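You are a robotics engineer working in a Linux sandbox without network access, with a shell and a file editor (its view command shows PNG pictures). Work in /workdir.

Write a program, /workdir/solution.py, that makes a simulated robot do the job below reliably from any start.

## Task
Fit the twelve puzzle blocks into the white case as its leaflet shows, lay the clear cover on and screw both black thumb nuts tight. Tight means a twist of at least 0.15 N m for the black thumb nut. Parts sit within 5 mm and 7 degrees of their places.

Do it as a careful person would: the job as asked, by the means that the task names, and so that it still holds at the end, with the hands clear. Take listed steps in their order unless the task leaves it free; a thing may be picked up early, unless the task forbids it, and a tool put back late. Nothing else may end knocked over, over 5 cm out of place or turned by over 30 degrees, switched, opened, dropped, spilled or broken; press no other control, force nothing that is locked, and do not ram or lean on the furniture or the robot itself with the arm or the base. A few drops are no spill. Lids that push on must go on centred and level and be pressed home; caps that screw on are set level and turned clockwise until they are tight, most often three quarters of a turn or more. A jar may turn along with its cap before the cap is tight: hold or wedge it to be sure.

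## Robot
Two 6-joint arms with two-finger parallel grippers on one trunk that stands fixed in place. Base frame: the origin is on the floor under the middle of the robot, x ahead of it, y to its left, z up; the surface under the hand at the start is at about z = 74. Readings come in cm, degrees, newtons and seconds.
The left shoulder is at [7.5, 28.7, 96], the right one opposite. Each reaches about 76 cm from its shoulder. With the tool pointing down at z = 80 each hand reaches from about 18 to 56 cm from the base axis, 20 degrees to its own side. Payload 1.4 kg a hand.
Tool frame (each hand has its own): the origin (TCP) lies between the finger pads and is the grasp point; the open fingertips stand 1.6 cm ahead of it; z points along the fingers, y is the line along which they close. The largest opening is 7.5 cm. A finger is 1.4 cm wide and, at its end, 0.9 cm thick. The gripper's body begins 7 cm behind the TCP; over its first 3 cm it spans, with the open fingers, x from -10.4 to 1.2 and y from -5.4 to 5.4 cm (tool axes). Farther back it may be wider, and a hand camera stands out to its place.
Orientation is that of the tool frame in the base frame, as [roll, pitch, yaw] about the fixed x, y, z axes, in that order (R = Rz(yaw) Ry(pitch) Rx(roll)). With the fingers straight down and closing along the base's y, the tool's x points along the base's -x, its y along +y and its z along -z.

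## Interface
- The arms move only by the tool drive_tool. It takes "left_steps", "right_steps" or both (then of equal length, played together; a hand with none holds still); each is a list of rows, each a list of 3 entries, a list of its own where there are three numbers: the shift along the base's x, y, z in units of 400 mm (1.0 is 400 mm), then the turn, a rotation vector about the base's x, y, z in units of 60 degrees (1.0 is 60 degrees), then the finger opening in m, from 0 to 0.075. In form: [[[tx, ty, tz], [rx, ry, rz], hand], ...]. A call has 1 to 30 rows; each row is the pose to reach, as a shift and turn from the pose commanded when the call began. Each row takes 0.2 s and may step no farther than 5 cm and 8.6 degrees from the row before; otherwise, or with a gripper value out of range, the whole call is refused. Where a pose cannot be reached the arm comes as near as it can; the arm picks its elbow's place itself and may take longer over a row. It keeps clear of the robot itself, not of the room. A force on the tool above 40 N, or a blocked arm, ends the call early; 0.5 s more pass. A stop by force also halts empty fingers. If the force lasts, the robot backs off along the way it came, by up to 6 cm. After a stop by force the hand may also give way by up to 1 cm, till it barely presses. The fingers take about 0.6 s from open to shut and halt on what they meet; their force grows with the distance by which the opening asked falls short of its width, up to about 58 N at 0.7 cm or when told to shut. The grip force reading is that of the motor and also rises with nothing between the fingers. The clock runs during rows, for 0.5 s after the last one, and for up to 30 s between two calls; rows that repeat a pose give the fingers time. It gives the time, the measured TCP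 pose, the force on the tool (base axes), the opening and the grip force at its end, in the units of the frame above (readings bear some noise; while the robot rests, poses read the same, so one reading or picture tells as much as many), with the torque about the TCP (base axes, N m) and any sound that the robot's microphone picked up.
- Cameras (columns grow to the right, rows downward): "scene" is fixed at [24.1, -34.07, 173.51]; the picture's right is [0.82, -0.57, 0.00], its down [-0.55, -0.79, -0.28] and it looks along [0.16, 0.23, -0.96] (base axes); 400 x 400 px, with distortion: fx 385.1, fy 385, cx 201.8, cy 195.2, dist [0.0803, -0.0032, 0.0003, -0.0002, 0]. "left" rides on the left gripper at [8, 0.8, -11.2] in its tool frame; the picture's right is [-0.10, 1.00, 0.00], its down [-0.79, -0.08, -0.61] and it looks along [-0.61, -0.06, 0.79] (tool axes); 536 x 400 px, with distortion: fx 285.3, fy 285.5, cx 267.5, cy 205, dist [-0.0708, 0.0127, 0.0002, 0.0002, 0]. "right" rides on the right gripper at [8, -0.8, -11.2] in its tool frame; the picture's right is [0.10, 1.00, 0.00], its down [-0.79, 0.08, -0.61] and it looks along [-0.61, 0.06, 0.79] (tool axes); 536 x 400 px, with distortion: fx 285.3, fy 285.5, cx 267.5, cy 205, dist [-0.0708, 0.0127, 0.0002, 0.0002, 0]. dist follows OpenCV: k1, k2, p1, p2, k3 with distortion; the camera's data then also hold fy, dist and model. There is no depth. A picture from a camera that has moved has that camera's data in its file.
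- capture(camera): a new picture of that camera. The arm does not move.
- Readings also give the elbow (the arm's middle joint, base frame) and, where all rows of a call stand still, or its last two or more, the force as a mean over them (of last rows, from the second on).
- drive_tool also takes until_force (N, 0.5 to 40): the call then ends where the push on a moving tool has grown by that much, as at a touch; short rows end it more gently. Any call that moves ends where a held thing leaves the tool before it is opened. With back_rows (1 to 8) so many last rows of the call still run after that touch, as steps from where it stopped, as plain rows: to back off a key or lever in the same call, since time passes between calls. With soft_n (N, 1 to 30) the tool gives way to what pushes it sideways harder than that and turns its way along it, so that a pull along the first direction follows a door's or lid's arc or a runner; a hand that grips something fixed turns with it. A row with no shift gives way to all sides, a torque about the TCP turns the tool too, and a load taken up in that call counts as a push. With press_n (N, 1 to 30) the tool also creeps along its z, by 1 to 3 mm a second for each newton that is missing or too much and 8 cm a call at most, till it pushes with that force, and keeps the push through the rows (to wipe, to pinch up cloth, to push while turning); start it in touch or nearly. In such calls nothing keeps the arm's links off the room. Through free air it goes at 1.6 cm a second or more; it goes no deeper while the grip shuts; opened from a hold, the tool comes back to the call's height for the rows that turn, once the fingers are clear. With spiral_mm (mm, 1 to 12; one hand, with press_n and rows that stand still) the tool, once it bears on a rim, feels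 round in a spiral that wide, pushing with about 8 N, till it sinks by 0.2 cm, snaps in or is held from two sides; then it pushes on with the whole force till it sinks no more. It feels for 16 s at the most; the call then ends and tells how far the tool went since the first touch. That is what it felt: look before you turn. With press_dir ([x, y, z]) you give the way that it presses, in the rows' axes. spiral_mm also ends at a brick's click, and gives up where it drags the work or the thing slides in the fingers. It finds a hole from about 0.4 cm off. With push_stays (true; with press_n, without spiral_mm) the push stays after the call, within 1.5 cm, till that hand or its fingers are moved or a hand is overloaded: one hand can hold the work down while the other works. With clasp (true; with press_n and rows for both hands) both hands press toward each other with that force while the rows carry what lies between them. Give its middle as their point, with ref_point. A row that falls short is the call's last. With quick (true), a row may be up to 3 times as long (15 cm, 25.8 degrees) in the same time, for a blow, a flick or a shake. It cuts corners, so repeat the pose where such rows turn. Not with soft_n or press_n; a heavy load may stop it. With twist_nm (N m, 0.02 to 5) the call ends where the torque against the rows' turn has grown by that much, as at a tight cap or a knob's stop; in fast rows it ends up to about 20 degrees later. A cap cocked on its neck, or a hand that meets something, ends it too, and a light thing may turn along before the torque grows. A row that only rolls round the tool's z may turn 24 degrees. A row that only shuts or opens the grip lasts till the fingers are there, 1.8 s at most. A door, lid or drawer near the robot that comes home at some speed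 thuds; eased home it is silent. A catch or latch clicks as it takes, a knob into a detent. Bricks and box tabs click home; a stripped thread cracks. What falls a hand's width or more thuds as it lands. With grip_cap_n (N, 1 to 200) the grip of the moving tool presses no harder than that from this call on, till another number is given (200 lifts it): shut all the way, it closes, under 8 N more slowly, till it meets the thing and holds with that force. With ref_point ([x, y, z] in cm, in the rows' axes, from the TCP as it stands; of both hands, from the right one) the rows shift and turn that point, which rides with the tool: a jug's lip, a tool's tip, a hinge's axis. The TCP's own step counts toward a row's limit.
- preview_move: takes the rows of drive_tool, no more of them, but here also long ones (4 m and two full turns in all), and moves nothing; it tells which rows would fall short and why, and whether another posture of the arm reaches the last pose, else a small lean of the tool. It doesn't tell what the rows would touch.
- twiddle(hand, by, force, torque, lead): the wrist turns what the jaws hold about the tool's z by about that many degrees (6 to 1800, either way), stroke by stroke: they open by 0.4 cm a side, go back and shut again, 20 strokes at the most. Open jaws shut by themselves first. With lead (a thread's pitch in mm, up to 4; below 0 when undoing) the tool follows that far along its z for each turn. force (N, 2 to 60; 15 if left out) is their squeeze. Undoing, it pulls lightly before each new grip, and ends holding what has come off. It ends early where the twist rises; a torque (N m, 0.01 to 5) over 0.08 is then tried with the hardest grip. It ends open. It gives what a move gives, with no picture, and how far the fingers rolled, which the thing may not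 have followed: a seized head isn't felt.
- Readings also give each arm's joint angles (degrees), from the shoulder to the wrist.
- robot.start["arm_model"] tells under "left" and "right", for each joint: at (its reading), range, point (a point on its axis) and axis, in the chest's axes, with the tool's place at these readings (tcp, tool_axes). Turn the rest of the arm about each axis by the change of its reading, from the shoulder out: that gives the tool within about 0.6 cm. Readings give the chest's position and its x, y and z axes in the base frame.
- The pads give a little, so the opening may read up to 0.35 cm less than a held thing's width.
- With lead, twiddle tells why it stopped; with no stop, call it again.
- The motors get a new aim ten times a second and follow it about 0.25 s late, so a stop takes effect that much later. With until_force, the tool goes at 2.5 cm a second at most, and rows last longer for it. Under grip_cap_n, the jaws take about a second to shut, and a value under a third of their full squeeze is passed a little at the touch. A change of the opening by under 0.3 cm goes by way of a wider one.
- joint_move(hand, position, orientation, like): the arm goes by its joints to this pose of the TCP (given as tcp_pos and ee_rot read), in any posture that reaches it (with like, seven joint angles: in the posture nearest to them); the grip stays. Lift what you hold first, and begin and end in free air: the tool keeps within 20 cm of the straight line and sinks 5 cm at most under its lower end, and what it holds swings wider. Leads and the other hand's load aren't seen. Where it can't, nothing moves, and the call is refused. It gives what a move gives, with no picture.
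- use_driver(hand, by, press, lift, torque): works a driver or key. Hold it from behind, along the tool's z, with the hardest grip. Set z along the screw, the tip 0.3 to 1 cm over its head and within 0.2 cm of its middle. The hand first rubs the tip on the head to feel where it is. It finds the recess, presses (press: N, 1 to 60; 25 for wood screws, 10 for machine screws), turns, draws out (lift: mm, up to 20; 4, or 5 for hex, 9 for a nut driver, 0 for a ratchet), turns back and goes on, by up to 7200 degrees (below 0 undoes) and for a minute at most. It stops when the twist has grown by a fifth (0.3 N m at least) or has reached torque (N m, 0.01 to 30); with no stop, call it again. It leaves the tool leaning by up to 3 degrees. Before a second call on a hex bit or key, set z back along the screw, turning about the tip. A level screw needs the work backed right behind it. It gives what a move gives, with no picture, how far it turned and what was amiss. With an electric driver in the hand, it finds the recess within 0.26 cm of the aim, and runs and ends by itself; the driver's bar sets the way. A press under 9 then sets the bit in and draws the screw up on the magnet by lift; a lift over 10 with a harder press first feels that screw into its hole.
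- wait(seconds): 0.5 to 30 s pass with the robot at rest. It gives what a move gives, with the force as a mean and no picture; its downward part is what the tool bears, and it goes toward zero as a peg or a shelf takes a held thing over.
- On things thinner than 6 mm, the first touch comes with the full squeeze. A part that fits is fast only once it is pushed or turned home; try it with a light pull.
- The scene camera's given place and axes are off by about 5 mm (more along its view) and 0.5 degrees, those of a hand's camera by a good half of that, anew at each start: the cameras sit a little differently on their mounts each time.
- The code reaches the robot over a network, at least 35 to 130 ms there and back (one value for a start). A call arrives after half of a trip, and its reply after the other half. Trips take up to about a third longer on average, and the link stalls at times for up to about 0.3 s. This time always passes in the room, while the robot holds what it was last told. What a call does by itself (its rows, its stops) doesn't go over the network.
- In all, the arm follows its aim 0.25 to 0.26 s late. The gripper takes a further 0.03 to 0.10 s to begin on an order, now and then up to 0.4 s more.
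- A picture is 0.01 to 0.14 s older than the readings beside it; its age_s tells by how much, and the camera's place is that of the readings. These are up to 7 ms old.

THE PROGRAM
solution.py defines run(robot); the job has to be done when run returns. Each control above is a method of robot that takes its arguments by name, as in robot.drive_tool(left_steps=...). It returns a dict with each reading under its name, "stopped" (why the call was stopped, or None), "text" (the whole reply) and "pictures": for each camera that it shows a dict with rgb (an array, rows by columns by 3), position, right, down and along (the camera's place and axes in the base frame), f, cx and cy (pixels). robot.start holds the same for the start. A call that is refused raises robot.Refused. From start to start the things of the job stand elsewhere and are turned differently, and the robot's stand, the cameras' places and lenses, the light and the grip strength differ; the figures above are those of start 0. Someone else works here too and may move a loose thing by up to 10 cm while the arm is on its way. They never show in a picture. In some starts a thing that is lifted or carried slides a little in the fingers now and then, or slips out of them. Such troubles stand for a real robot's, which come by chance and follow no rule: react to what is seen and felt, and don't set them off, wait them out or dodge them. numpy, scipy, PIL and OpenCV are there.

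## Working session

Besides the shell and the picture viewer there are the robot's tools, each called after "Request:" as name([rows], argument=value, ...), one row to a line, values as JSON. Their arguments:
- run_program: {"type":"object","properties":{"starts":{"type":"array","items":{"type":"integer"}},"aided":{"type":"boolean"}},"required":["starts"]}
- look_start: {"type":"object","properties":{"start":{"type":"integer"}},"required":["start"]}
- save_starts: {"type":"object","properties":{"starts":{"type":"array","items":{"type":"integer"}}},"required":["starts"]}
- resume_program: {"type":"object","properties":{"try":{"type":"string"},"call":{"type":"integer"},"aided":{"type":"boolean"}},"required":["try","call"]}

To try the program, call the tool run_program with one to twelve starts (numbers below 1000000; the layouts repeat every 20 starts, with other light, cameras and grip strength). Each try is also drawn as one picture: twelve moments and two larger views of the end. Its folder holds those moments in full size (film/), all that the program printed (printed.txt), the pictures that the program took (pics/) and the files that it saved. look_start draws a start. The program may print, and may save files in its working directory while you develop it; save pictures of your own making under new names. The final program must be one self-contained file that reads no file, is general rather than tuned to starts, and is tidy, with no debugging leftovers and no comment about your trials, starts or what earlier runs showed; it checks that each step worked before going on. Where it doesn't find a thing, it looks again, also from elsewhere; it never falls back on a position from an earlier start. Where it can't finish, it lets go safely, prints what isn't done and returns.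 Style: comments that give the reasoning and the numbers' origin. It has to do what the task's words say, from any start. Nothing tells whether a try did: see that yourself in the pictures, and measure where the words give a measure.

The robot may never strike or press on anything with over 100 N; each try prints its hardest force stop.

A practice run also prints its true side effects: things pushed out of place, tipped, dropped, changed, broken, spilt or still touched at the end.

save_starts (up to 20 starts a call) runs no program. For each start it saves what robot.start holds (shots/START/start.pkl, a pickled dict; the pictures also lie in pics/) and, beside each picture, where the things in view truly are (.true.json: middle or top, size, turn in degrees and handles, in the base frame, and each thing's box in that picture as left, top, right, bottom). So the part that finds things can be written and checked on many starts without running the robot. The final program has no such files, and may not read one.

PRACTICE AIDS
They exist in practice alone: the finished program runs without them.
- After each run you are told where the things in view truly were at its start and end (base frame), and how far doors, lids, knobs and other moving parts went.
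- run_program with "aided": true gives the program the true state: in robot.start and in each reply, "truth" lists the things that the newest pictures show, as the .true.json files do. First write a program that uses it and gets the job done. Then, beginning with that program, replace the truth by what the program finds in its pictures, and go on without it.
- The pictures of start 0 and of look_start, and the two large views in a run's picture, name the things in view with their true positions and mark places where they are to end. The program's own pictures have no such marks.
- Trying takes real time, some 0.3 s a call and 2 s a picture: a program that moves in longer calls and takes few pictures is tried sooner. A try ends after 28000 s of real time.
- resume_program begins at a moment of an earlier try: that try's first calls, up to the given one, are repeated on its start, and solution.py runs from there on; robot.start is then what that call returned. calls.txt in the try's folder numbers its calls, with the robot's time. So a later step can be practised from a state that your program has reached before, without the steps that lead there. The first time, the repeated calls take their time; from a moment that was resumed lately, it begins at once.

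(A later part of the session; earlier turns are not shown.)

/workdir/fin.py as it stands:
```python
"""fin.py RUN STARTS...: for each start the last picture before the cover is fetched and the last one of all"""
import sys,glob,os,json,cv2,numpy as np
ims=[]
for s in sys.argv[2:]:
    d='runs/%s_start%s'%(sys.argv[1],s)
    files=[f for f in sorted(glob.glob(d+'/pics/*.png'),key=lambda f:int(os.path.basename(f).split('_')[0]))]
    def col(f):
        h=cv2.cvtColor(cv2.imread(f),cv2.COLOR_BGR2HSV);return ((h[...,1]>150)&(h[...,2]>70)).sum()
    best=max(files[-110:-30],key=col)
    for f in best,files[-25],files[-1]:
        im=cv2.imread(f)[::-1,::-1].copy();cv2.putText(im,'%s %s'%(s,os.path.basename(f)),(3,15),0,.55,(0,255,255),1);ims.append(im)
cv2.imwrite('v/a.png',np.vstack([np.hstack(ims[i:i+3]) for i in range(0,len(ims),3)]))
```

Request:
run_program(starts=[161,162,165,167,169,170,172,174,177,178,195,231])

```text
start 161: the program ran to its end; ended at 1358 s after 706 calls; force stops 0; side effects: none; picture: runs/041_start161/film.png
truly, at the start (base frame, cm): puzzle case middle [38.0, -4.9, 75.9], turned -86.0 degrees; straight puzzle block middle [52.2, 26.4, 74.9], turned -7.0 degrees; squat puzzle block middle [32.4, 20.7, 74.9], turned 3.0 degrees; branched puzzle block middle [51.2, -28.6, 74.9], turned -112.0 degrees; corner puzzle block middle [31.6, -35.8, 74.9], turned 151.0 degrees; elbow puzzle block middle [59.5, -32.8, 74.9], turned 149.0 degrees; cross puzzle block middle [44.3, 25.7, 74.9], turned -69.0 degrees; forked puzzle block middle [31.5, -25.5, 74.9], turned 160.0 degrees; zigzag puzzle block middle [42.0, 15.7, 74.9], turned -37.0 degrees; arch puzzle block middle [43.4, -21.6, 74.9], turned -39.0 degrees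; hammer puzzle block middle [50.7, 14.9, 74.9], turned -139.0 degrees; stair puzzle block middle [68.2, 23.8, 74.9], turned 62.0 degrees; stepped puzzle block middle [44.6, -30.7, 74.9], turned 95.0 degrees; window cover middle [51.5, -6.0, 75.1], turned -90.0 degrees; black thumb nut middle [30.2, 12.0, 74.7], turned 20.0 degrees; black thumb nut middle [32.0, 27.1, 74.7], turned 17.0 degrees
truly, at the end (base frame, cm): puzzle case middle [38.0, -5.1, 75.9], turned -85.0 degrees; straight puzzle block middle [38.1, 2.3, 75.4], turned -85.0 degrees; squat puzzle block middle [39.9, 0.1, 75.4], turned -85.0 degrees; branched puzzle block middle [41.1, -4.8, 75.4], turned -84.0 degrees; corner puzzle block middle [40.9, -10.4, 75.4], turned -84.0 degrees; elbow puzzle block middle [39.9, -8.1, 75.4], turned -83.0 degrees; cross puzzle block middle [38.5, -2.6, 75.4], turned -84.0 degrees; forked puzzle block middle [37.2, -6.0, 75.4], turned -84.0 degrees; zigzag puzzle block middle [37.5, -9.1, 75.4], turned 97.0 degrees; arch puzzle block middle [36.2, -11.7, 75.4], turned -84.0 degrees; hammer puzzle block middle [35.0, 0.1, 75.4], turned -84.0 degrees; stair puzzle block middle [35.4, -3.0, 75.4], turned -84.0 degrees; stepped puzzle block middle [34.9, -7.0, 75.4], turned -84.0 degrees; window cover middle [37.9, -5.1, 77.5], turned -84.0 degrees; black thumb nut middle [38.9, -14.8, 77.5], turned -1.0 degrees; black thumb nut middle [37.0, 4.7, 77.5], turned -2.0 degrees

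start 162: the program ran to its end; ended at 1212 s after 612 calls; force stops 0; side effects: none; picture: runs/041_start162/film.png
truly, at the start (base frame, cm): puzzle case middle [34.9, 4.5, 75.9], turned -91.0 degrees; straight puzzle block middle [53.5, 32.7, 74.9], turned -69.0 degrees; squat puzzle block middle [43.5, 32.1, 74.9], turned -97.0 degrees; branched puzzle block middle [48.3, -23.4, 74.9], turned 157.0 degrees; corner puzzle block middle [34.9, -26.0, 74.9], turned 159.0 degrees; elbow puzzle block middle [60.2, -22.9, 74.9], turned 17.0 degrees; cross puzzle block middle [63.0, 30.5, 74.9], turned 155.0 degrees; forked puzzle block middle [31.6, -18.2, 74.9], turned -4.0 degrees; zigzag puzzle block middle [32.8, 36.8, 74.9], turned 9.0 degrees; arch puzzle block middle [51.4, -10.9, 74.9], turned 51.0 degrees; hammer puzzle block middle [46.0, 23.4, 74.9], turned 82.0 degrees; stair puzzle block middle [36.8, 24.2, 74.9], turned -60.0 degrees; stepped puzzle block middle [39.9, -12.9, 74.9], turned -145.0 degrees; window cover middle [50.7, 5.8, 75.1], turned -84.0 degrees; black thumb nut middle [55.3, 26.4, 74.7], turned 151.0 degrees; black thumb nut middle [29.4, 21.9, 74.7], turned 14.0 degrees
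truly, at the end (base frame, cm): puzzle case middle [35.1, 4.3, 75.9], turned -92.0 degrees; straight puzzle block middle [36.2, 11.5, 75.4], turned -92.0 degrees; squat puzzle block middle [37.7, 9.0, 75.4], turned -92.0 degrees; branched puzzle block middle [38.4, 4.1, 75.4], turned -92.0 degrees; corner puzzle block middle [37.4, -1.4, 75.4], turned -92.0 degrees; elbow puzzle block middle [36.7, 1.0, 75.4], turned -92.0 degrees; cross puzzle block middle [36.0, 6.7, 75.4], turned 178.0 degrees; forked puzzle block middle [34.3, 3.5, 75.4], turned -91.0 degrees; zigzag puzzle block middle [34.3, 0.3, 75.4], turned 88.0 degrees; arch puzzle block middle [32.6, -2.1, 75.4], turned -92.0 degrees; hammer puzzle block middle [33.0, 10.0, 75.4], turned -92.0 degrees; stair puzzle block middle [32.9, 6.8, 75.4], turned -91.0 degrees; stepped puzzle block middle [32.0, 2.7, 75.4], turned -92.0 degrees; window cover middle [35.1, 4.3, 77.5], turned -92.0 degrees; black thumb nut middle [35.4, 14.1, 77.5], turned 125.0 degrees; black thumb nut middle [34.9, -5.5, 77.5], turned 78.0 degrees

start 165: the program ran to its end; ended at 1472 s after 700 calls; force stops 0; side effects: none; picture: runs/041_start165/film.png
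truly, at the start (base frame, cm): puzzle case middle [36.9, -13.0, 75.9], turned -91.0 degrees; straight puzzle block middle [53.0, 9.9, 74.9], turned -100.0 degrees; squat puzzle block middle [43.6, 5.9, 74.9], turned -152.0 degrees; branched puzzle block middle [42.4, -27.7, 74.9], turned -178.0 degrees; corner puzzle block middle [48.5, -38.0, 74.9], turned -116.0 degrees; elbow puzzle block middle [58.8, -23.0, 74.9], turned 111.0 degrees; cross puzzle block middle [49.8, 16.5, 74.9], turned 107.0 degrees; forked puzzle block middle [36.3, -36.6, 74.9], turned -40.0 degrees; zigzag puzzle block middle [37.7, 13.1, 74.9], turned 12.0 degrees; arch puzzle block middle [69.8, -34.3, 74.9], turned 144.0 degrees; hammer puzzle block middle [67.0, 25.8, 74.9], turned -132.0 degrees; stair puzzle block middle [44.9, 23.7, 74.9], turned -95.0 degrees; stepped puzzle block middle [51.2, -20.3, 74.9], turned -1.0 degrees; window cover middle [56.5, -6.0, 75.1], turned -90.0 degrees; black thumb nut middle [37.5, 1.2, 74.7], turned 12.0 degrees; black thumb nut middle [35.0, 20.6, 74.7], turned 167.0 degrees
truly, at the end (base frame, cm): puzzle case middle [36.5, -13.4, 75.9], turned -89.0 degrees; straight puzzle block middle [37.2, -6.3, 75.4], turned -90.0 degrees; squat puzzle block middle [38.8, -8.7, 75.4], turned -89.0 degrees; branched puzzle block middle [39.7, -13.5, 75.4], turned -89.0 degrees; corner puzzle block middle [38.9, -19.0, 75.4], turned -89.0 degrees; elbow puzzle block middle [38.2, -16.7, 75.4], turned -89.0 degrees; cross puzzle block middle [37.3, -11.0, 75.4], turned -179.0 degrees; forked puzzle block middle [35.7, -14.2, 75.4], turned -89.0 degrees; zigzag puzzle block middle [35.8, -17.4, 75.4], turned -91.0 degrees; arch puzzle block middle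 [34.2, -19.8, 75.4], turned -90.0 degrees; hammer puzzle block middle [34.0, -7.9, 75.4], turned -89.0 degrees; stair puzzle block middle [34.1, -11.2, 75.4], turned -89.0 degrees; stepped puzzle block middle [33.4, -15.1, 75.4], turned -89.0 degrees; window cover middle [36.4, -13.5, 77.5], turned 90.0 degrees; black thumb nut middle [36.4, -3.6, 77.5], turned -9.0 degrees; black thumb nut middle [36.6, -23.2, 77.5], turned 144.0 degrees

start 167: the program ran to its end; ended at 1463 s after 731 calls; force stops 0; side effects: none; picture: runs/041_start167/film.png
truly, at the start (base frame, cm): puzzle case middle [36.6, -2.3, 75.9], turned 83.0 degrees; straight puzzle block middle [60.8, 30.5, 74.9], turned 86.0 degrees; squat puzzle block middle [29.4, 19.4, 74.9], turned -52.0 degrees; branched puzzle block middle [55.1, -22.4, 74.9], turned -91.0 degrees; corner puzzle block middle [41.2, -32.8, 74.9], turned -95.0 degrees; elbow puzzle block middle [42.0, -24.1, 74.9], turned 20.0 degrees; cross puzzle block middle [34.9, 26.6, 74.9], turned -164.0 degrees; forked puzzle block middle [32.8, -24.8, 74.9], turned -174.0 degrees; zigzag puzzle block middle [50.4, 16.2, 74.9], turned 67.0 degrees; arch puzzle block middle [34.3, -36.9, 74.9], turned 178.0 degrees; hammer puzzle block middle [66.4, 24.0, 74.9], turned 156.0 degrees; stair puzzle block middle [51.5, 24.3, 74.9], turned 144.0 degrees; stepped puzzle block middle [49.0, -32.6, 74.9], turned 53.0 degrees; window cover middle [50.7, -5.7, 75.1], turned -92.0 degrees; black thumb nut middle [33.3, 12.9, 74.7], turned 114.0 degrees; black thumb nut middle [40.2, 18.6, 74.7], turned -10.0 degrees
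truly, at the end (base frame, cm): puzzle case middle [36.6, -2.5, 75.9], turned 83.0 degrees; straight puzzle block middle [38.4, 4.5, 75.4], turned 83.0 degrees; squat puzzle block middle [39.7, 2.0, 75.4], turned -97.0 degrees; branched puzzle block middle [39.9, -3.0, 75.4], turned -97.0 degrees; corner puzzle block middle [38.3, -8.4, 75.4], turned -98.0 degrees; elbow puzzle block middle [37.9, -6.0, 75.4], turned -97.0 degrees; cross puzzle block middle [37.9, -0.3, 75.4], turned 173.0 degrees; forked puzzle block middle [35.9, -3.3, 75.4], turned -97.0 degrees; zigzag puzzle block middle [35.4, -6.4, 75.4], turned -97.0 degrees; arch puzzle block middle [33.5, -8.6, 75.4], turned -96.0 degrees; hammer puzzle block middle [35.1, 3.3, 75.4], turned -97.0 degrees; stair puzzle block middle [34.7, 0.1, 75.4], turned -96.0 degrees; stepped puzzle block middle [33.4, -3.8, 75.4], turned -97.0 degrees; window cover middle [36.7, -2.5, 77.5], turned -97.0 degrees; black thumb nut middle [35.4, -12.2, 77.5], turned -128.0 degrees; black thumb nut middle [37.9, 7.2, 77.5], turned -42.0 degrees
Held up, as the Z is not where it was.

start 169: the program ran to its end; ended at 1466 s after 751 calls; force stops 0; side effects: none; picture: runs/041_start169/film.png
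truly, at the start (base frame, cm): puzzle case middle [30.6, -0.4, 75.9], turned -94.0 degrees; straight puzzle block middle [44.2, 30.0, 74.9], turned 116.0 degrees; squat puzzle block middle [24.1, 26.4, 74.9], turned -78.0 degrees; branched puzzle block middle [50.6, -29.6, 74.9], turned -98.0 degrees; corner puzzle block middle [42.7, -29.9, 74.9], turned 1.0 degrees; elbow puzzle block middle [61.4, -30.3, 74.9], turned 169.0 degrees; cross puzzle block middle [40.0, 22.5, 74.9], turned 100.0 degrees; forked puzzle block middle [49.2, -19.3, 74.9], turned 46.0 degrees; zigzag puzzle block middle [31.3, 25.5, 74.9], turned 87.0 degrees; arch puzzle block middle [34.0, -28.3, 74.9], turned 163.0 degrees; hammer puzzle block middle [46.3, 14.7, 74.9], turned -76.0 degrees; stair puzzle block middle [23.6, 17.7, 74.9], turned 130.0 degrees; stepped puzzle block middle [34.8, -18.4, 74.9], turned -160.0 degrees; window cover middle [45.9, -1.9, 75.1], turned -87.0 degrees; black thumb nut middle [35.1, 17.0, 74.7], turned -94.0 degrees; black thumb nut middle [49.7, 22.4, 74.7], turned -9.0 degrees
truly, at the end (base frame, cm): puzzle case middle [30.3, -0.5, 75.9], turned -94.0 degrees; straight puzzle block middle [31.5, 6.7, 75.4], turned 86.0 degrees; squat puzzle block middle [33.0, 4.2, 75.4], turned -94.0 degrees; branched puzzle block middle [33.4, -0.6, 75.4], turned -93.0 degrees; corner puzzle block middle [32.3, -6.3, 75.4], turned -93.0 degrees; elbow puzzle block middle [31.7, -3.7, 75.4], turned -93.0 degrees; cross puzzle block middle [31.2, 1.9, 75.4], turned 86.0 degrees; forked puzzle block middle [29.5, -1.2, 75.4], turned -94.0 degrees; zigzag puzzle block middle [29.3, -4.3, 75.4], turned 86.0 degrees; arch puzzle block middle [27.5, -6.6,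 75.4], turned -93.0 degrees; hammer puzzle block middle [28.3, 5.3, 75.4], turned -94.0 degrees; stair puzzle block middle [28.1, 2.1, 75.4], turned -93.0 degrees; stepped puzzle block middle [27.1, -1.9, 75.4], turned -94.0 degrees; window cover middle [30.2, -0.5, 77.5], turned -94.0 degrees; black thumb nut middle [29.7, -10.2, 77.5], turned -30.0 degrees; black thumb nut middle [30.9, 9.3, 77.5], turned -35.0 degrees
Held up, as the T did not go in.

start 170: the program ran to its end; ended at 1283 s after 641 calls; force stops 0; side effects: none; picture: runs/041_start170/film.png
truly, at the start (base frame, cm): puzzle case middle [35.2, 3.7, 75.9], turned -81.0 degrees; straight puzzle block middle [48.6, 29.7, 74.9], turned -5.0 degrees; squat puzzle block middle [31.4, 33.7, 74.9], turned 43.0 degrees; branched puzzle block middle [56.3, -22.2, 74.9], turned 117.0 degrees; corner puzzle block middle [38.1, -19.1, 74.9], turned -7.0 degrees; elbow puzzle block middle [47.7, -19.7, 74.9], turned 9.0 degrees; cross puzzle block middle [43.5, 28.5, 74.9], turned -90.0 degrees; forked puzzle block middle [30.1, -19.5, 74.9], turned 1.0 degrees; zigzag puzzle block middle [36.4, 23.5, 74.9], turned -17.0 degrees; arch puzzle block middle [47.1, -12.1, 74.9], turned -62.0 degrees; hammer puzzle block middle [55.1, 25.9, 74.9], turned 175.0 degrees; stair puzzle block middle [47.5, 20.4, 74.9], turned 146.0 degrees; stepped puzzle block middle [30.1, -29.3, 74.9], turned -80.0 degrees; window cover middle [51.5, 4.0, 75.1], turned -90.0 degrees; black thumb nut middle [43.7, 35.2, 74.7], turned 49.0 degrees; black thumb nut middle [66.2, 36.7, 74.7], turned 7.0 degrees
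truly, at the end (base frame, cm): puzzle case middle [35.5, 3.5, 75.9], turned -82.0 degrees; straight puzzle block middle [35.3, 10.8, 75.4], turned -82.0 degrees; squat puzzle block middle [37.2, 8.7, 75.4], turned -82.0 degrees; branched puzzle block middle [38.6, 4.1, 75.4], turned -82.0 degrees; corner puzzle block middle [38.6, -1.6, 75.4], turned -81.0 degrees; elbow puzzle block middle [37.4, 0.7, 75.4], turned -81.0 degrees; cross puzzle block middle [35.9, 6.0, 75.4], turned 9.0 degrees; forked puzzle block middle [34.7, 2.6, 75.4], turned -81.0 degrees; zigzag puzzle block middle [35.2, -0.5, 75.4], turned -82.0 degrees; arch puzzle block middle [34.0, -3.1, 75.4], turned -80.0 degrees; hammer puzzle block middle [32.2, 8.7, 75.4], turned -82.0 degrees; stair puzzle block middle [32.7, 5.5, 75.4], turned -81.0 degrees; stepped puzzle block middle [32.5, 1.4, 75.4], turned -82.0 degrees; window cover middle [35.4, 3.5, 77.5], turned -82.0 degrees; black thumb nut middle [36.8, -6.2, 77.5], turned 33.0 degrees; black thumb nut middle [34.1, 13.2, 77.5], turned -8.0 degrees
Held up, as the T is not where it was.

start 172: the program ran to its end; ended at 1528 s after 750 calls; force stops 0; side effects: none; picture: runs/041_start172/film.png
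truly, at the start (base frame, cm): puzzle case middle [41.5, 4.0, 75.9], turned -90.0 degrees; straight puzzle block middle [66.7, 37.3, 74.9], turned 107.0 degrees; squat puzzle block middle [39.3, 28.3, 74.9], turned 35.0 degrees; branched puzzle block middle [47.4, -27.9, 74.9], turned 86.0 degrees; corner puzzle block middle [37.4, -25.5, 74.9], turned -136.0 degrees; elbow puzzle block middle [46.7, -12.2, 74.9], turned 84.0 degrees; cross puzzle block middle [37.1, 36.5, 74.9], turned 126.0 degrees; forked puzzle block middle [33.9, -11.1, 74.9], turned 77.0 degrees; zigzag puzzle block middle [50.2, 28.2, 74.9], turned 119.0 degrees; arch puzzle block middle [40.8, -16.9, 74.9], turned 11.0 degrees; hammer puzzle block middle [45.0, 36.1, 74.9], turned -159.0 degrees; stair puzzle block middle [39.1, 20.3, 74.9], turned 86.0 degrees; stepped puzzle block middle [57.2, -18.4, 74.9], turned 55.0 degrees; window cover middle [57.3, 5.4, 75.1], turned -90.0 degrees; black thumb nut middle [57.7, 22.9, 74.7], turned -143.0 degrees; black thumb nut middle [60.6, 28.6, 74.7], turned 167.0 degrees
truly, at the end (base frame, cm): puzzle case middle [41.3, 3.9, 75.9], turned -88.0 degrees; straight puzzle block middle [41.8, 11.1, 75.4], turned -88.0 degrees; squat puzzle block middle [43.5, 8.6, 75.4], turned -89.0 degrees; branched puzzle block middle [44.5, 3.9, 75.4], turned -88.0 degrees; corner puzzle block middle [43.9, -1.7, 75.4], turned -88.0 degrees; elbow puzzle block middle [43.1, 0.7, 75.4], turned -88.0 degrees; cross puzzle block middle [42.0, 6.3, 75.4], turned -178.0 degrees; forked puzzle block middle [40.6, 3.1, 75.4], turned -88.0 degrees; zigzag puzzle block middle [40.8, 0.0, 75.4], turned 92.0 degrees; arch puzzle block middle [39.2, -2.7, 75.4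], turned -88.0 degrees; hammer puzzle block middle [38.7, 9.3, 75.4], turned -88.0 degrees; stair puzzle block middle [38.9, 6.1, 75.4], turned -88.0 degrees; stepped puzzle block middle [38.3, 2.2, 75.4], turned -88.0 degrees; window cover middle [41.4, 3.9, 77.5], turned -88.0 degrees; black thumb nut middle [41.7, -5.9, 77.5], turned 166.0 degrees; black thumb nut middle [41.0, 13.7, 77.5], turned -95.0 degrees
Held up, as the N did not go in.

start 174: the program ran to its end; ended at 1325 s after 665 calls; force stops 0; side effects: none; picture: runs/041_start174/film.png
truly, at the start (base frame, cm): puzzle case middle [37.2, 4.5, 75.9], turned -86.0 degrees; straight puzzle block middle [57.9, 33.2, 74.9], turned 120.0 degrees; squat puzzle block middle [42.4, 36.4, 74.9], turned 79.0 degrees; branched puzzle block middle [48.9, -11.0, 74.9], turned -20.0 degrees; corner puzzle block middle [31.0, -14.4, 74.9], turned 156.0 degrees; elbow puzzle block middle [53.9, -21.6, 74.9], turned -139.0 degrees; cross puzzle block middle [49.4, 31.5, 74.9], turned 13.0 degrees; forked puzzle block middle [62.2, -26.6, 74.9], turned -126.0 degrees; zigzag puzzle block middle [33.7, 29.2, 74.9], turned 45.0 degrees; arch puzzle block middle [43.6, -20.7, 74.9], turned 86.0 degrees; hammer puzzle block middle [47.3, 23.7, 74.9], turned 116.0 degrees; stair puzzle block middle [37.6, 20.8, 74.9], turned -136.0 degrees; stepped puzzle block middle [34.0, -27.3, 74.9], turned 26.0 degrees; window cover middle [52.6, 5.0, 75.1], turned -90.0 degrees; black thumb nut middle [30.8, 20.9, 74.7], turned 81.0 degrees; black thumb nut middle [55.4, 26.2, 74.7], turned 12.0 degrees
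truly, at the end (base frame, cm): puzzle case middle [36.9, 4.5, 75.9], turned -85.0 degrees; straight puzzle block middle [37.0, 11.8, 75.4], turned 95.0 degrees; squat puzzle block middle [38.8, 9.6, 75.4], turned -85.0 degrees; branched puzzle block middle [40.1, 4.8, 75.4], turned -85.0 degrees; corner puzzle block middle [39.8, -0.9, 75.4], turned -85.0 degrees; elbow puzzle block middle [38.8, 1.4, 75.4], turned -85.0 degrees; cross puzzle block middle [37.5, 7.0, 75.4], turned 95.0 degrees; forked puzzle block middle [36.2, 3.5, 75.4], turned -85.0 degrees; zigzag puzzle block middle [36.5, 0.4, 75.4], turned 95.0 degrees; arch puzzle block middle [35.1, -2.1, 75.4], turned -86.0 degrees; hammer puzzle block middle [34.1, 9.9, 75.4], turned -85.0 degrees; stair puzzle block middle [34.4, 6.7, 75.4], turned -84.0 degrees; stepped puzzle block middle [34.0, 2.7, 75.4], turned -85.0 degrees; window cover middle [36.9, 4.5, 77.5], turned 95.0 degrees; black thumb nut middle [37.8, -5.3, 77.5], turned 1.0 degrees; black thumb nut middle [36.1, 14.2, 77.5], turned -8.0 degrees

start 177: the program ran to its end; ended at 1424 s after 711 calls; force stops 0; side effects: none; picture: runs/041_start177/film.png
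truly, at the start (base frame, cm): puzzle case middle [40.6, 6.6, 75.9], turned -88.0 degrees; straight puzzle block middle [37.0, 41.4, 74.9], turned 133.0 degrees; squat puzzle block middle [46.9, 24.2, 74.9], turned -171.0 degrees; branched puzzle block middle [68.9, -19.2, 74.9], turned -52.0 degrees; corner puzzle block middle [48.6, -17.2, 74.9], turned -141.0 degrees; elbow puzzle block middle [59.6, -18.1, 74.9], turned 165.0 degrees; cross puzzle block middle [67.4, 37.3, 74.9], turned 102.0 degrees; forked puzzle block middle [36.0, -12.1, 74.9], turned -175.0 degrees; zigzag puzzle block middle [37.4, 28.3, 74.9], turned 140.0 degrees; arch puzzle block middle [36.3, -19.7, 74.9], turned -165.0 degrees; hammer puzzle block middle [46.6, 33.8, 74.9], turned -73.0 degrees; stair puzzle block middle [57.4, 27.4, 74.9], turned 33.0 degrees; stepped puzzle block middle [53.4, -6.5, 74.9], turned 11.0 degrees; window cover middle [56.0, 9.2, 75.1], turned -90.0 degrees; black thumb nut middle [34.2, 21.4, 74.7], turned 36.0 degrees; black thumb nut middle [33.7, 34.8, 74.7], turned 75.0 degrees
truly, at the end (base frame, cm): puzzle case middle [40.8, 6.6, 75.9], turned -88.0 degrees; straight puzzle block middle [41.4, 13.8, 75.4], turned 92.0 degrees; squat puzzle block middle [43.1, 11.5, 75.4], turned -88.0 degrees; branched puzzle block middle [44.0, 6.7, 75.4], turned -88.0 degrees; corner puzzle block middle [43.4, 1.0, 75.4], turned -88.0 degrees; cross puzzle block middle [41.7, 9.0, 75.4], turned -178.0 degrees; forked puzzle block middle [40.2, 5.8, 75.4], turned -88.0 degrees; zigzag puzzle block middle [40.2, 2.6, 75.4], turned 92.0 degrees; arch puzzle block middle [38.6, 0.2, 75.4], turned -88.0 degrees; hammer puzzle block middle [38.4, 12.0,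 75.4], turned -88.0 degrees; stair puzzle block middle [38.5, 8.9, 75.4], turned -88.0 degrees; stepped puzzle block middle [37.8, 4.9, 75.4], turned -88.0 degrees; window cover middle [40.8, 6.7, 77.5], turned 92.0 degrees; black thumb nut middle [40.5, 16.4, 77.5], turned 11.0 degrees; black thumb nut middle [41.1, -3.2, 77.5], turned 23.0 degrees; brass thumb nut middle [41.5, -28.5, 74.7], turned 0.0 degrees

start 178: the program ran to its end; ended at 1298 s after 657 calls; force stops 0; side effects: none; picture: runs/041_start178/film.png
truly, at the start (base frame, cm): puzzle case middle [34.1, -0.5, 75.9], turned -94.0 degrees; straight puzzle block middle [40.7, 18.0, 74.9], turned 0.0 degrees; squat puzzle block middle [32.2, 15.8, 74.9], turned -136.0 degrees; branched puzzle block middle [56.1, -19.3, 74.9], turned 99.0 degrees; corner puzzle block middle [42.5, -31.2, 74.9], turned -19.0 degrees; elbow puzzle block middle [59.7, -29.1, 74.9], turned 132.0 degrees; cross puzzle block middle [39.1, 29.6, 74.9], turned -7.0 degrees; forked puzzle block middle [38.9, -19.8, 74.9], turned -70.0 degrees; zigzag puzzle block middle [49.6, 27.6, 74.9], turned -31.0 degrees; arch puzzle block middle [50.1, -24.8, 74.9], turned -166.0 degrees; hammer puzzle block middle [54.6, 16.1, 74.9], turned 72.0 degrees; stair puzzle block middle [27.7, 30.6, 74.9], turned 167.0 degrees; stepped puzzle block middle [47.2, -17.2, 74.9], turned 168.0 degrees; window cover middle [49.0, -0.8, 75.1], turned -91.0 degrees; black thumb nut middle [35.9, 23.7, 74.7], turned 158.0 degrees; black thumb nut middle [60.1, 28.9, 74.7], turned 46.0 degrees
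truly, at the end (base frame, cm): puzzle case middle [34.0, -0.4, 75.9], turned -93.0 degrees; straight puzzle block middle [35.2, 6.8, 75.4], turned 87.0 degrees; squat puzzle block middle [36.7, 4.3, 75.4], turned -93.0 degrees; branched puzzle block middle [37.2, -0.6, 75.4], turned -93.0 degrees; corner puzzle block middle [36.1, -6.1, 75.4], turned -93.0 degrees; elbow puzzle block middle [35.5, -3.7, 75.4], turned -93.0 degrees; cross puzzle block middle [35.1, 1.8, 75.4], turned -3.0 degrees; forked puzzle block middle [33.2, -1.2, 75.4], turned -93.0 degrees; zigzag puzzle block middle [33.1, -4.4, 75.4], turned -93.0 degrees; arch puzzle block middle [31.3, -6.7, 75.4], turned -93.0 degrees; hammer puzzle block middle [31.9, 5.4, 75.4], turned -94.0 degrees; stair puzzle block middle [31.8, 2.1, 75.4], turned -93.0 degrees; stepped puzzle block middle [30.8, -1.8, 75.4], turned -93.0 degrees; window cover middle [34.1, -0.4, 77.5], turned -93.0 degrees; black thumb nut middle [33.5, -10.2, 77.5], turned -109.0 degrees; black thumb nut middle [34.5, 9.4, 77.5], turned 140.0 degrees

start 195: the program ran to its end; ended at 1518 s after 746 calls; force stops 0; side effects: none; picture: runs/041_start195/film.png
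truly, at the start (base frame, cm): puzzle case middle [42.9, 4.6, 75.9], turned -85.0 degrees; straight puzzle block middle [72.5, 31.1, 74.9], turned -21.0 degrees; squat puzzle block middle [37.8, 37.0, 74.9], turned -111.0 degrees; branched puzzle block middle [53.8, -17.8, 74.9], turned 25.0 degrees; corner puzzle block middle [36.8, -20.9, 74.9], turned -178.0 degrees; elbow puzzle block middle [67.4, -26.1, 74.9], turned 87.0 degrees; cross puzzle block middle [41.0, 28.5, 74.9], turned -153.0 degrees; forked puzzle block middle [37.5, -11.0, 74.9], turned 84.0 degrees; zigzag puzzle block middle [51.3, 35.4, 74.9], turned 119.0 degrees; arch puzzle block middle [44.4, -15.5, 74.9], turned -85.0 degrees; hammer puzzle block middle [59.5, 33.0, 74.9], turned 67.0 degrees; stair puzzle block middle [49.5, 22.8, 74.9], turned -79.0 degrees; stepped puzzle block middle [44.9, -26.4, 74.9], turned 41.0 degrees; window cover middle [57.6, 3.1, 75.1], turned -90.0 degrees; black thumb nut middle [32.1, 4.3, 74.7], turned 138.0 degrees; black thumb nut middle [34.6, 21.1, 74.7], turned 55.0 degrees
truly, at the end (base frame, cm): puzzle case middle [42.7, 4.6, 75.9], turned -84.0 degrees; straight puzzle block middle [42.7, 11.8, 75.4], turned 96.0 degrees; squat puzzle block middle [44.5, 9.6, 75.4], turned -83.0 degrees; branched puzzle block middle [45.9, 4.9, 75.4], turned -83.0 degrees; corner puzzle block middle [45.6, -0.8, 75.4], turned -83.0 degrees; elbow puzzle block middle [44.6, 1.5, 75.4], turned -85.0 degrees; cross puzzle block middle [43.3, 7.1, 75.4], turned -173.0 degrees; forked puzzle block middle [42.0, 3.7, 75.4], turned -85.0 degrees; zigzag puzzle block middle [42.4, 0.6, 75.4], turned 96.0 degrees; arch puzzle block middle [41.0, -2.0, 75.4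], turned -83.0 degrees; hammer puzzle block middle [39.7, 9.9, 75.4], turned -84.0 degrees; stair puzzle block middle [40.0, 6.7, 75.4], turned -83.0 degrees; stepped puzzle block middle [39.8, 2.7, 75.4], turned -85.0 degrees; window cover middle [42.6, 4.6, 77.5], turned -84.0 degrees; black thumb nut middle [43.8, -5.1, 77.5], turned 120.0 degrees; black thumb nut middle [41.6, 14.3, 77.5], turned 38.0 degrees

start 231: the program ran to its end; ended at 1465 s after 723 calls; force stops 0; side effects: none; picture: runs/041_start231/film.png
truly, at the start (base frame, cm): puzzle case middle [38.6, -0.8, 75.9], turned -89.0 degrees; straight puzzle block middle [69.7, 30.4, 74.9], turned -46.0 degrees; squat puzzle block middle [53.4, 16.7, 74.9], turned -3.0 degrees; branched puzzle block middle [55.2, -20.6, 74.9], turned 121.0 degrees; corner puzzle block middle [44.4, -30.9, 74.9], turned 16.0 degrees; elbow puzzle block middle [75.2, -25.5, 74.9], turned -92.0 degrees; cross puzzle block middle [36.5, 22.1, 74.9], turned -55.0 degrees; forked puzzle block middle [39.8, -17.2, 74.9], turned -178.0 degrees; zigzag puzzle block middle [45.8, 17.2, 74.9], turned 99.0 degrees; arch puzzle block middle [36.9, -24.1, 74.9], turned 97.0 degrees; hammer puzzle block middle [47.0, 24.7, 74.9], turned -100.0 degrees; stair puzzle block middle [36.9, 31.8, 74.9], turned -157.0 degrees; stepped puzzle block middle [47.0, -18.1, 74.9], turned 61.0 degrees; window cover middle [53.6, 0.5, 75.1], turned -82.0 degrees; brass thumb nut middle [41.5, -38.5, 74.7], turned 0.0 degrees; clamp bar middle [49.6, -49.0, 74.4], turned -90.0 degrees
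truly, at the end (base frame, cm): puzzle case middle [38.6, -1.0, 75.9], turned -91.0 degrees; straight puzzle block middle [39.5, 6.1, 75.4], turned 89.0 degrees; squat puzzle block middle [41.1, 3.8, 75.4], turned -91.0 degrees; branched puzzle block middle [41.7, -1.0, 75.4], turned -91.0 degrees; corner puzzle block middle [40.8, -6.6, 75.4], turned -90.0 degrees; elbow puzzle block middle [40.1, -4.2, 75.4], turned -92.0 degrees; cross puzzle block middle [39.4, 1.4, 75.4], turned -90.0 degrees; forked puzzle block middle [37.8, -1.9, 75.4], turned -92.0 degrees; arch puzzle block middle [36.0, -7.4, 75.4], turned -90.0 degrees; hammer puzzle block middle [36.3, 4.6, 75.4], turned -91.0 degrees; stair puzzle block middle [36.3, 1.4, 75.4], turned -90.0 degrees; stepped puzzle block middle [35.4, -2.6, 75.4], turned -92.0 degrees; window cover middle [38.4, -1.1, 77.5], turned -91.0 degrees; black thumb nut middle [38.7, 8.8, 77.5], turned -123.0 degrees; black thumb nut middle [38.5, -10.8, 77.5], turned 80.0 degrees; brass thumb nut middle [41.5, -38.5, 74.7], turned 0.0 degrees
```

```bash
cd /workdir; python3 fin.py 041 177 231
```

```text
(no output)
```

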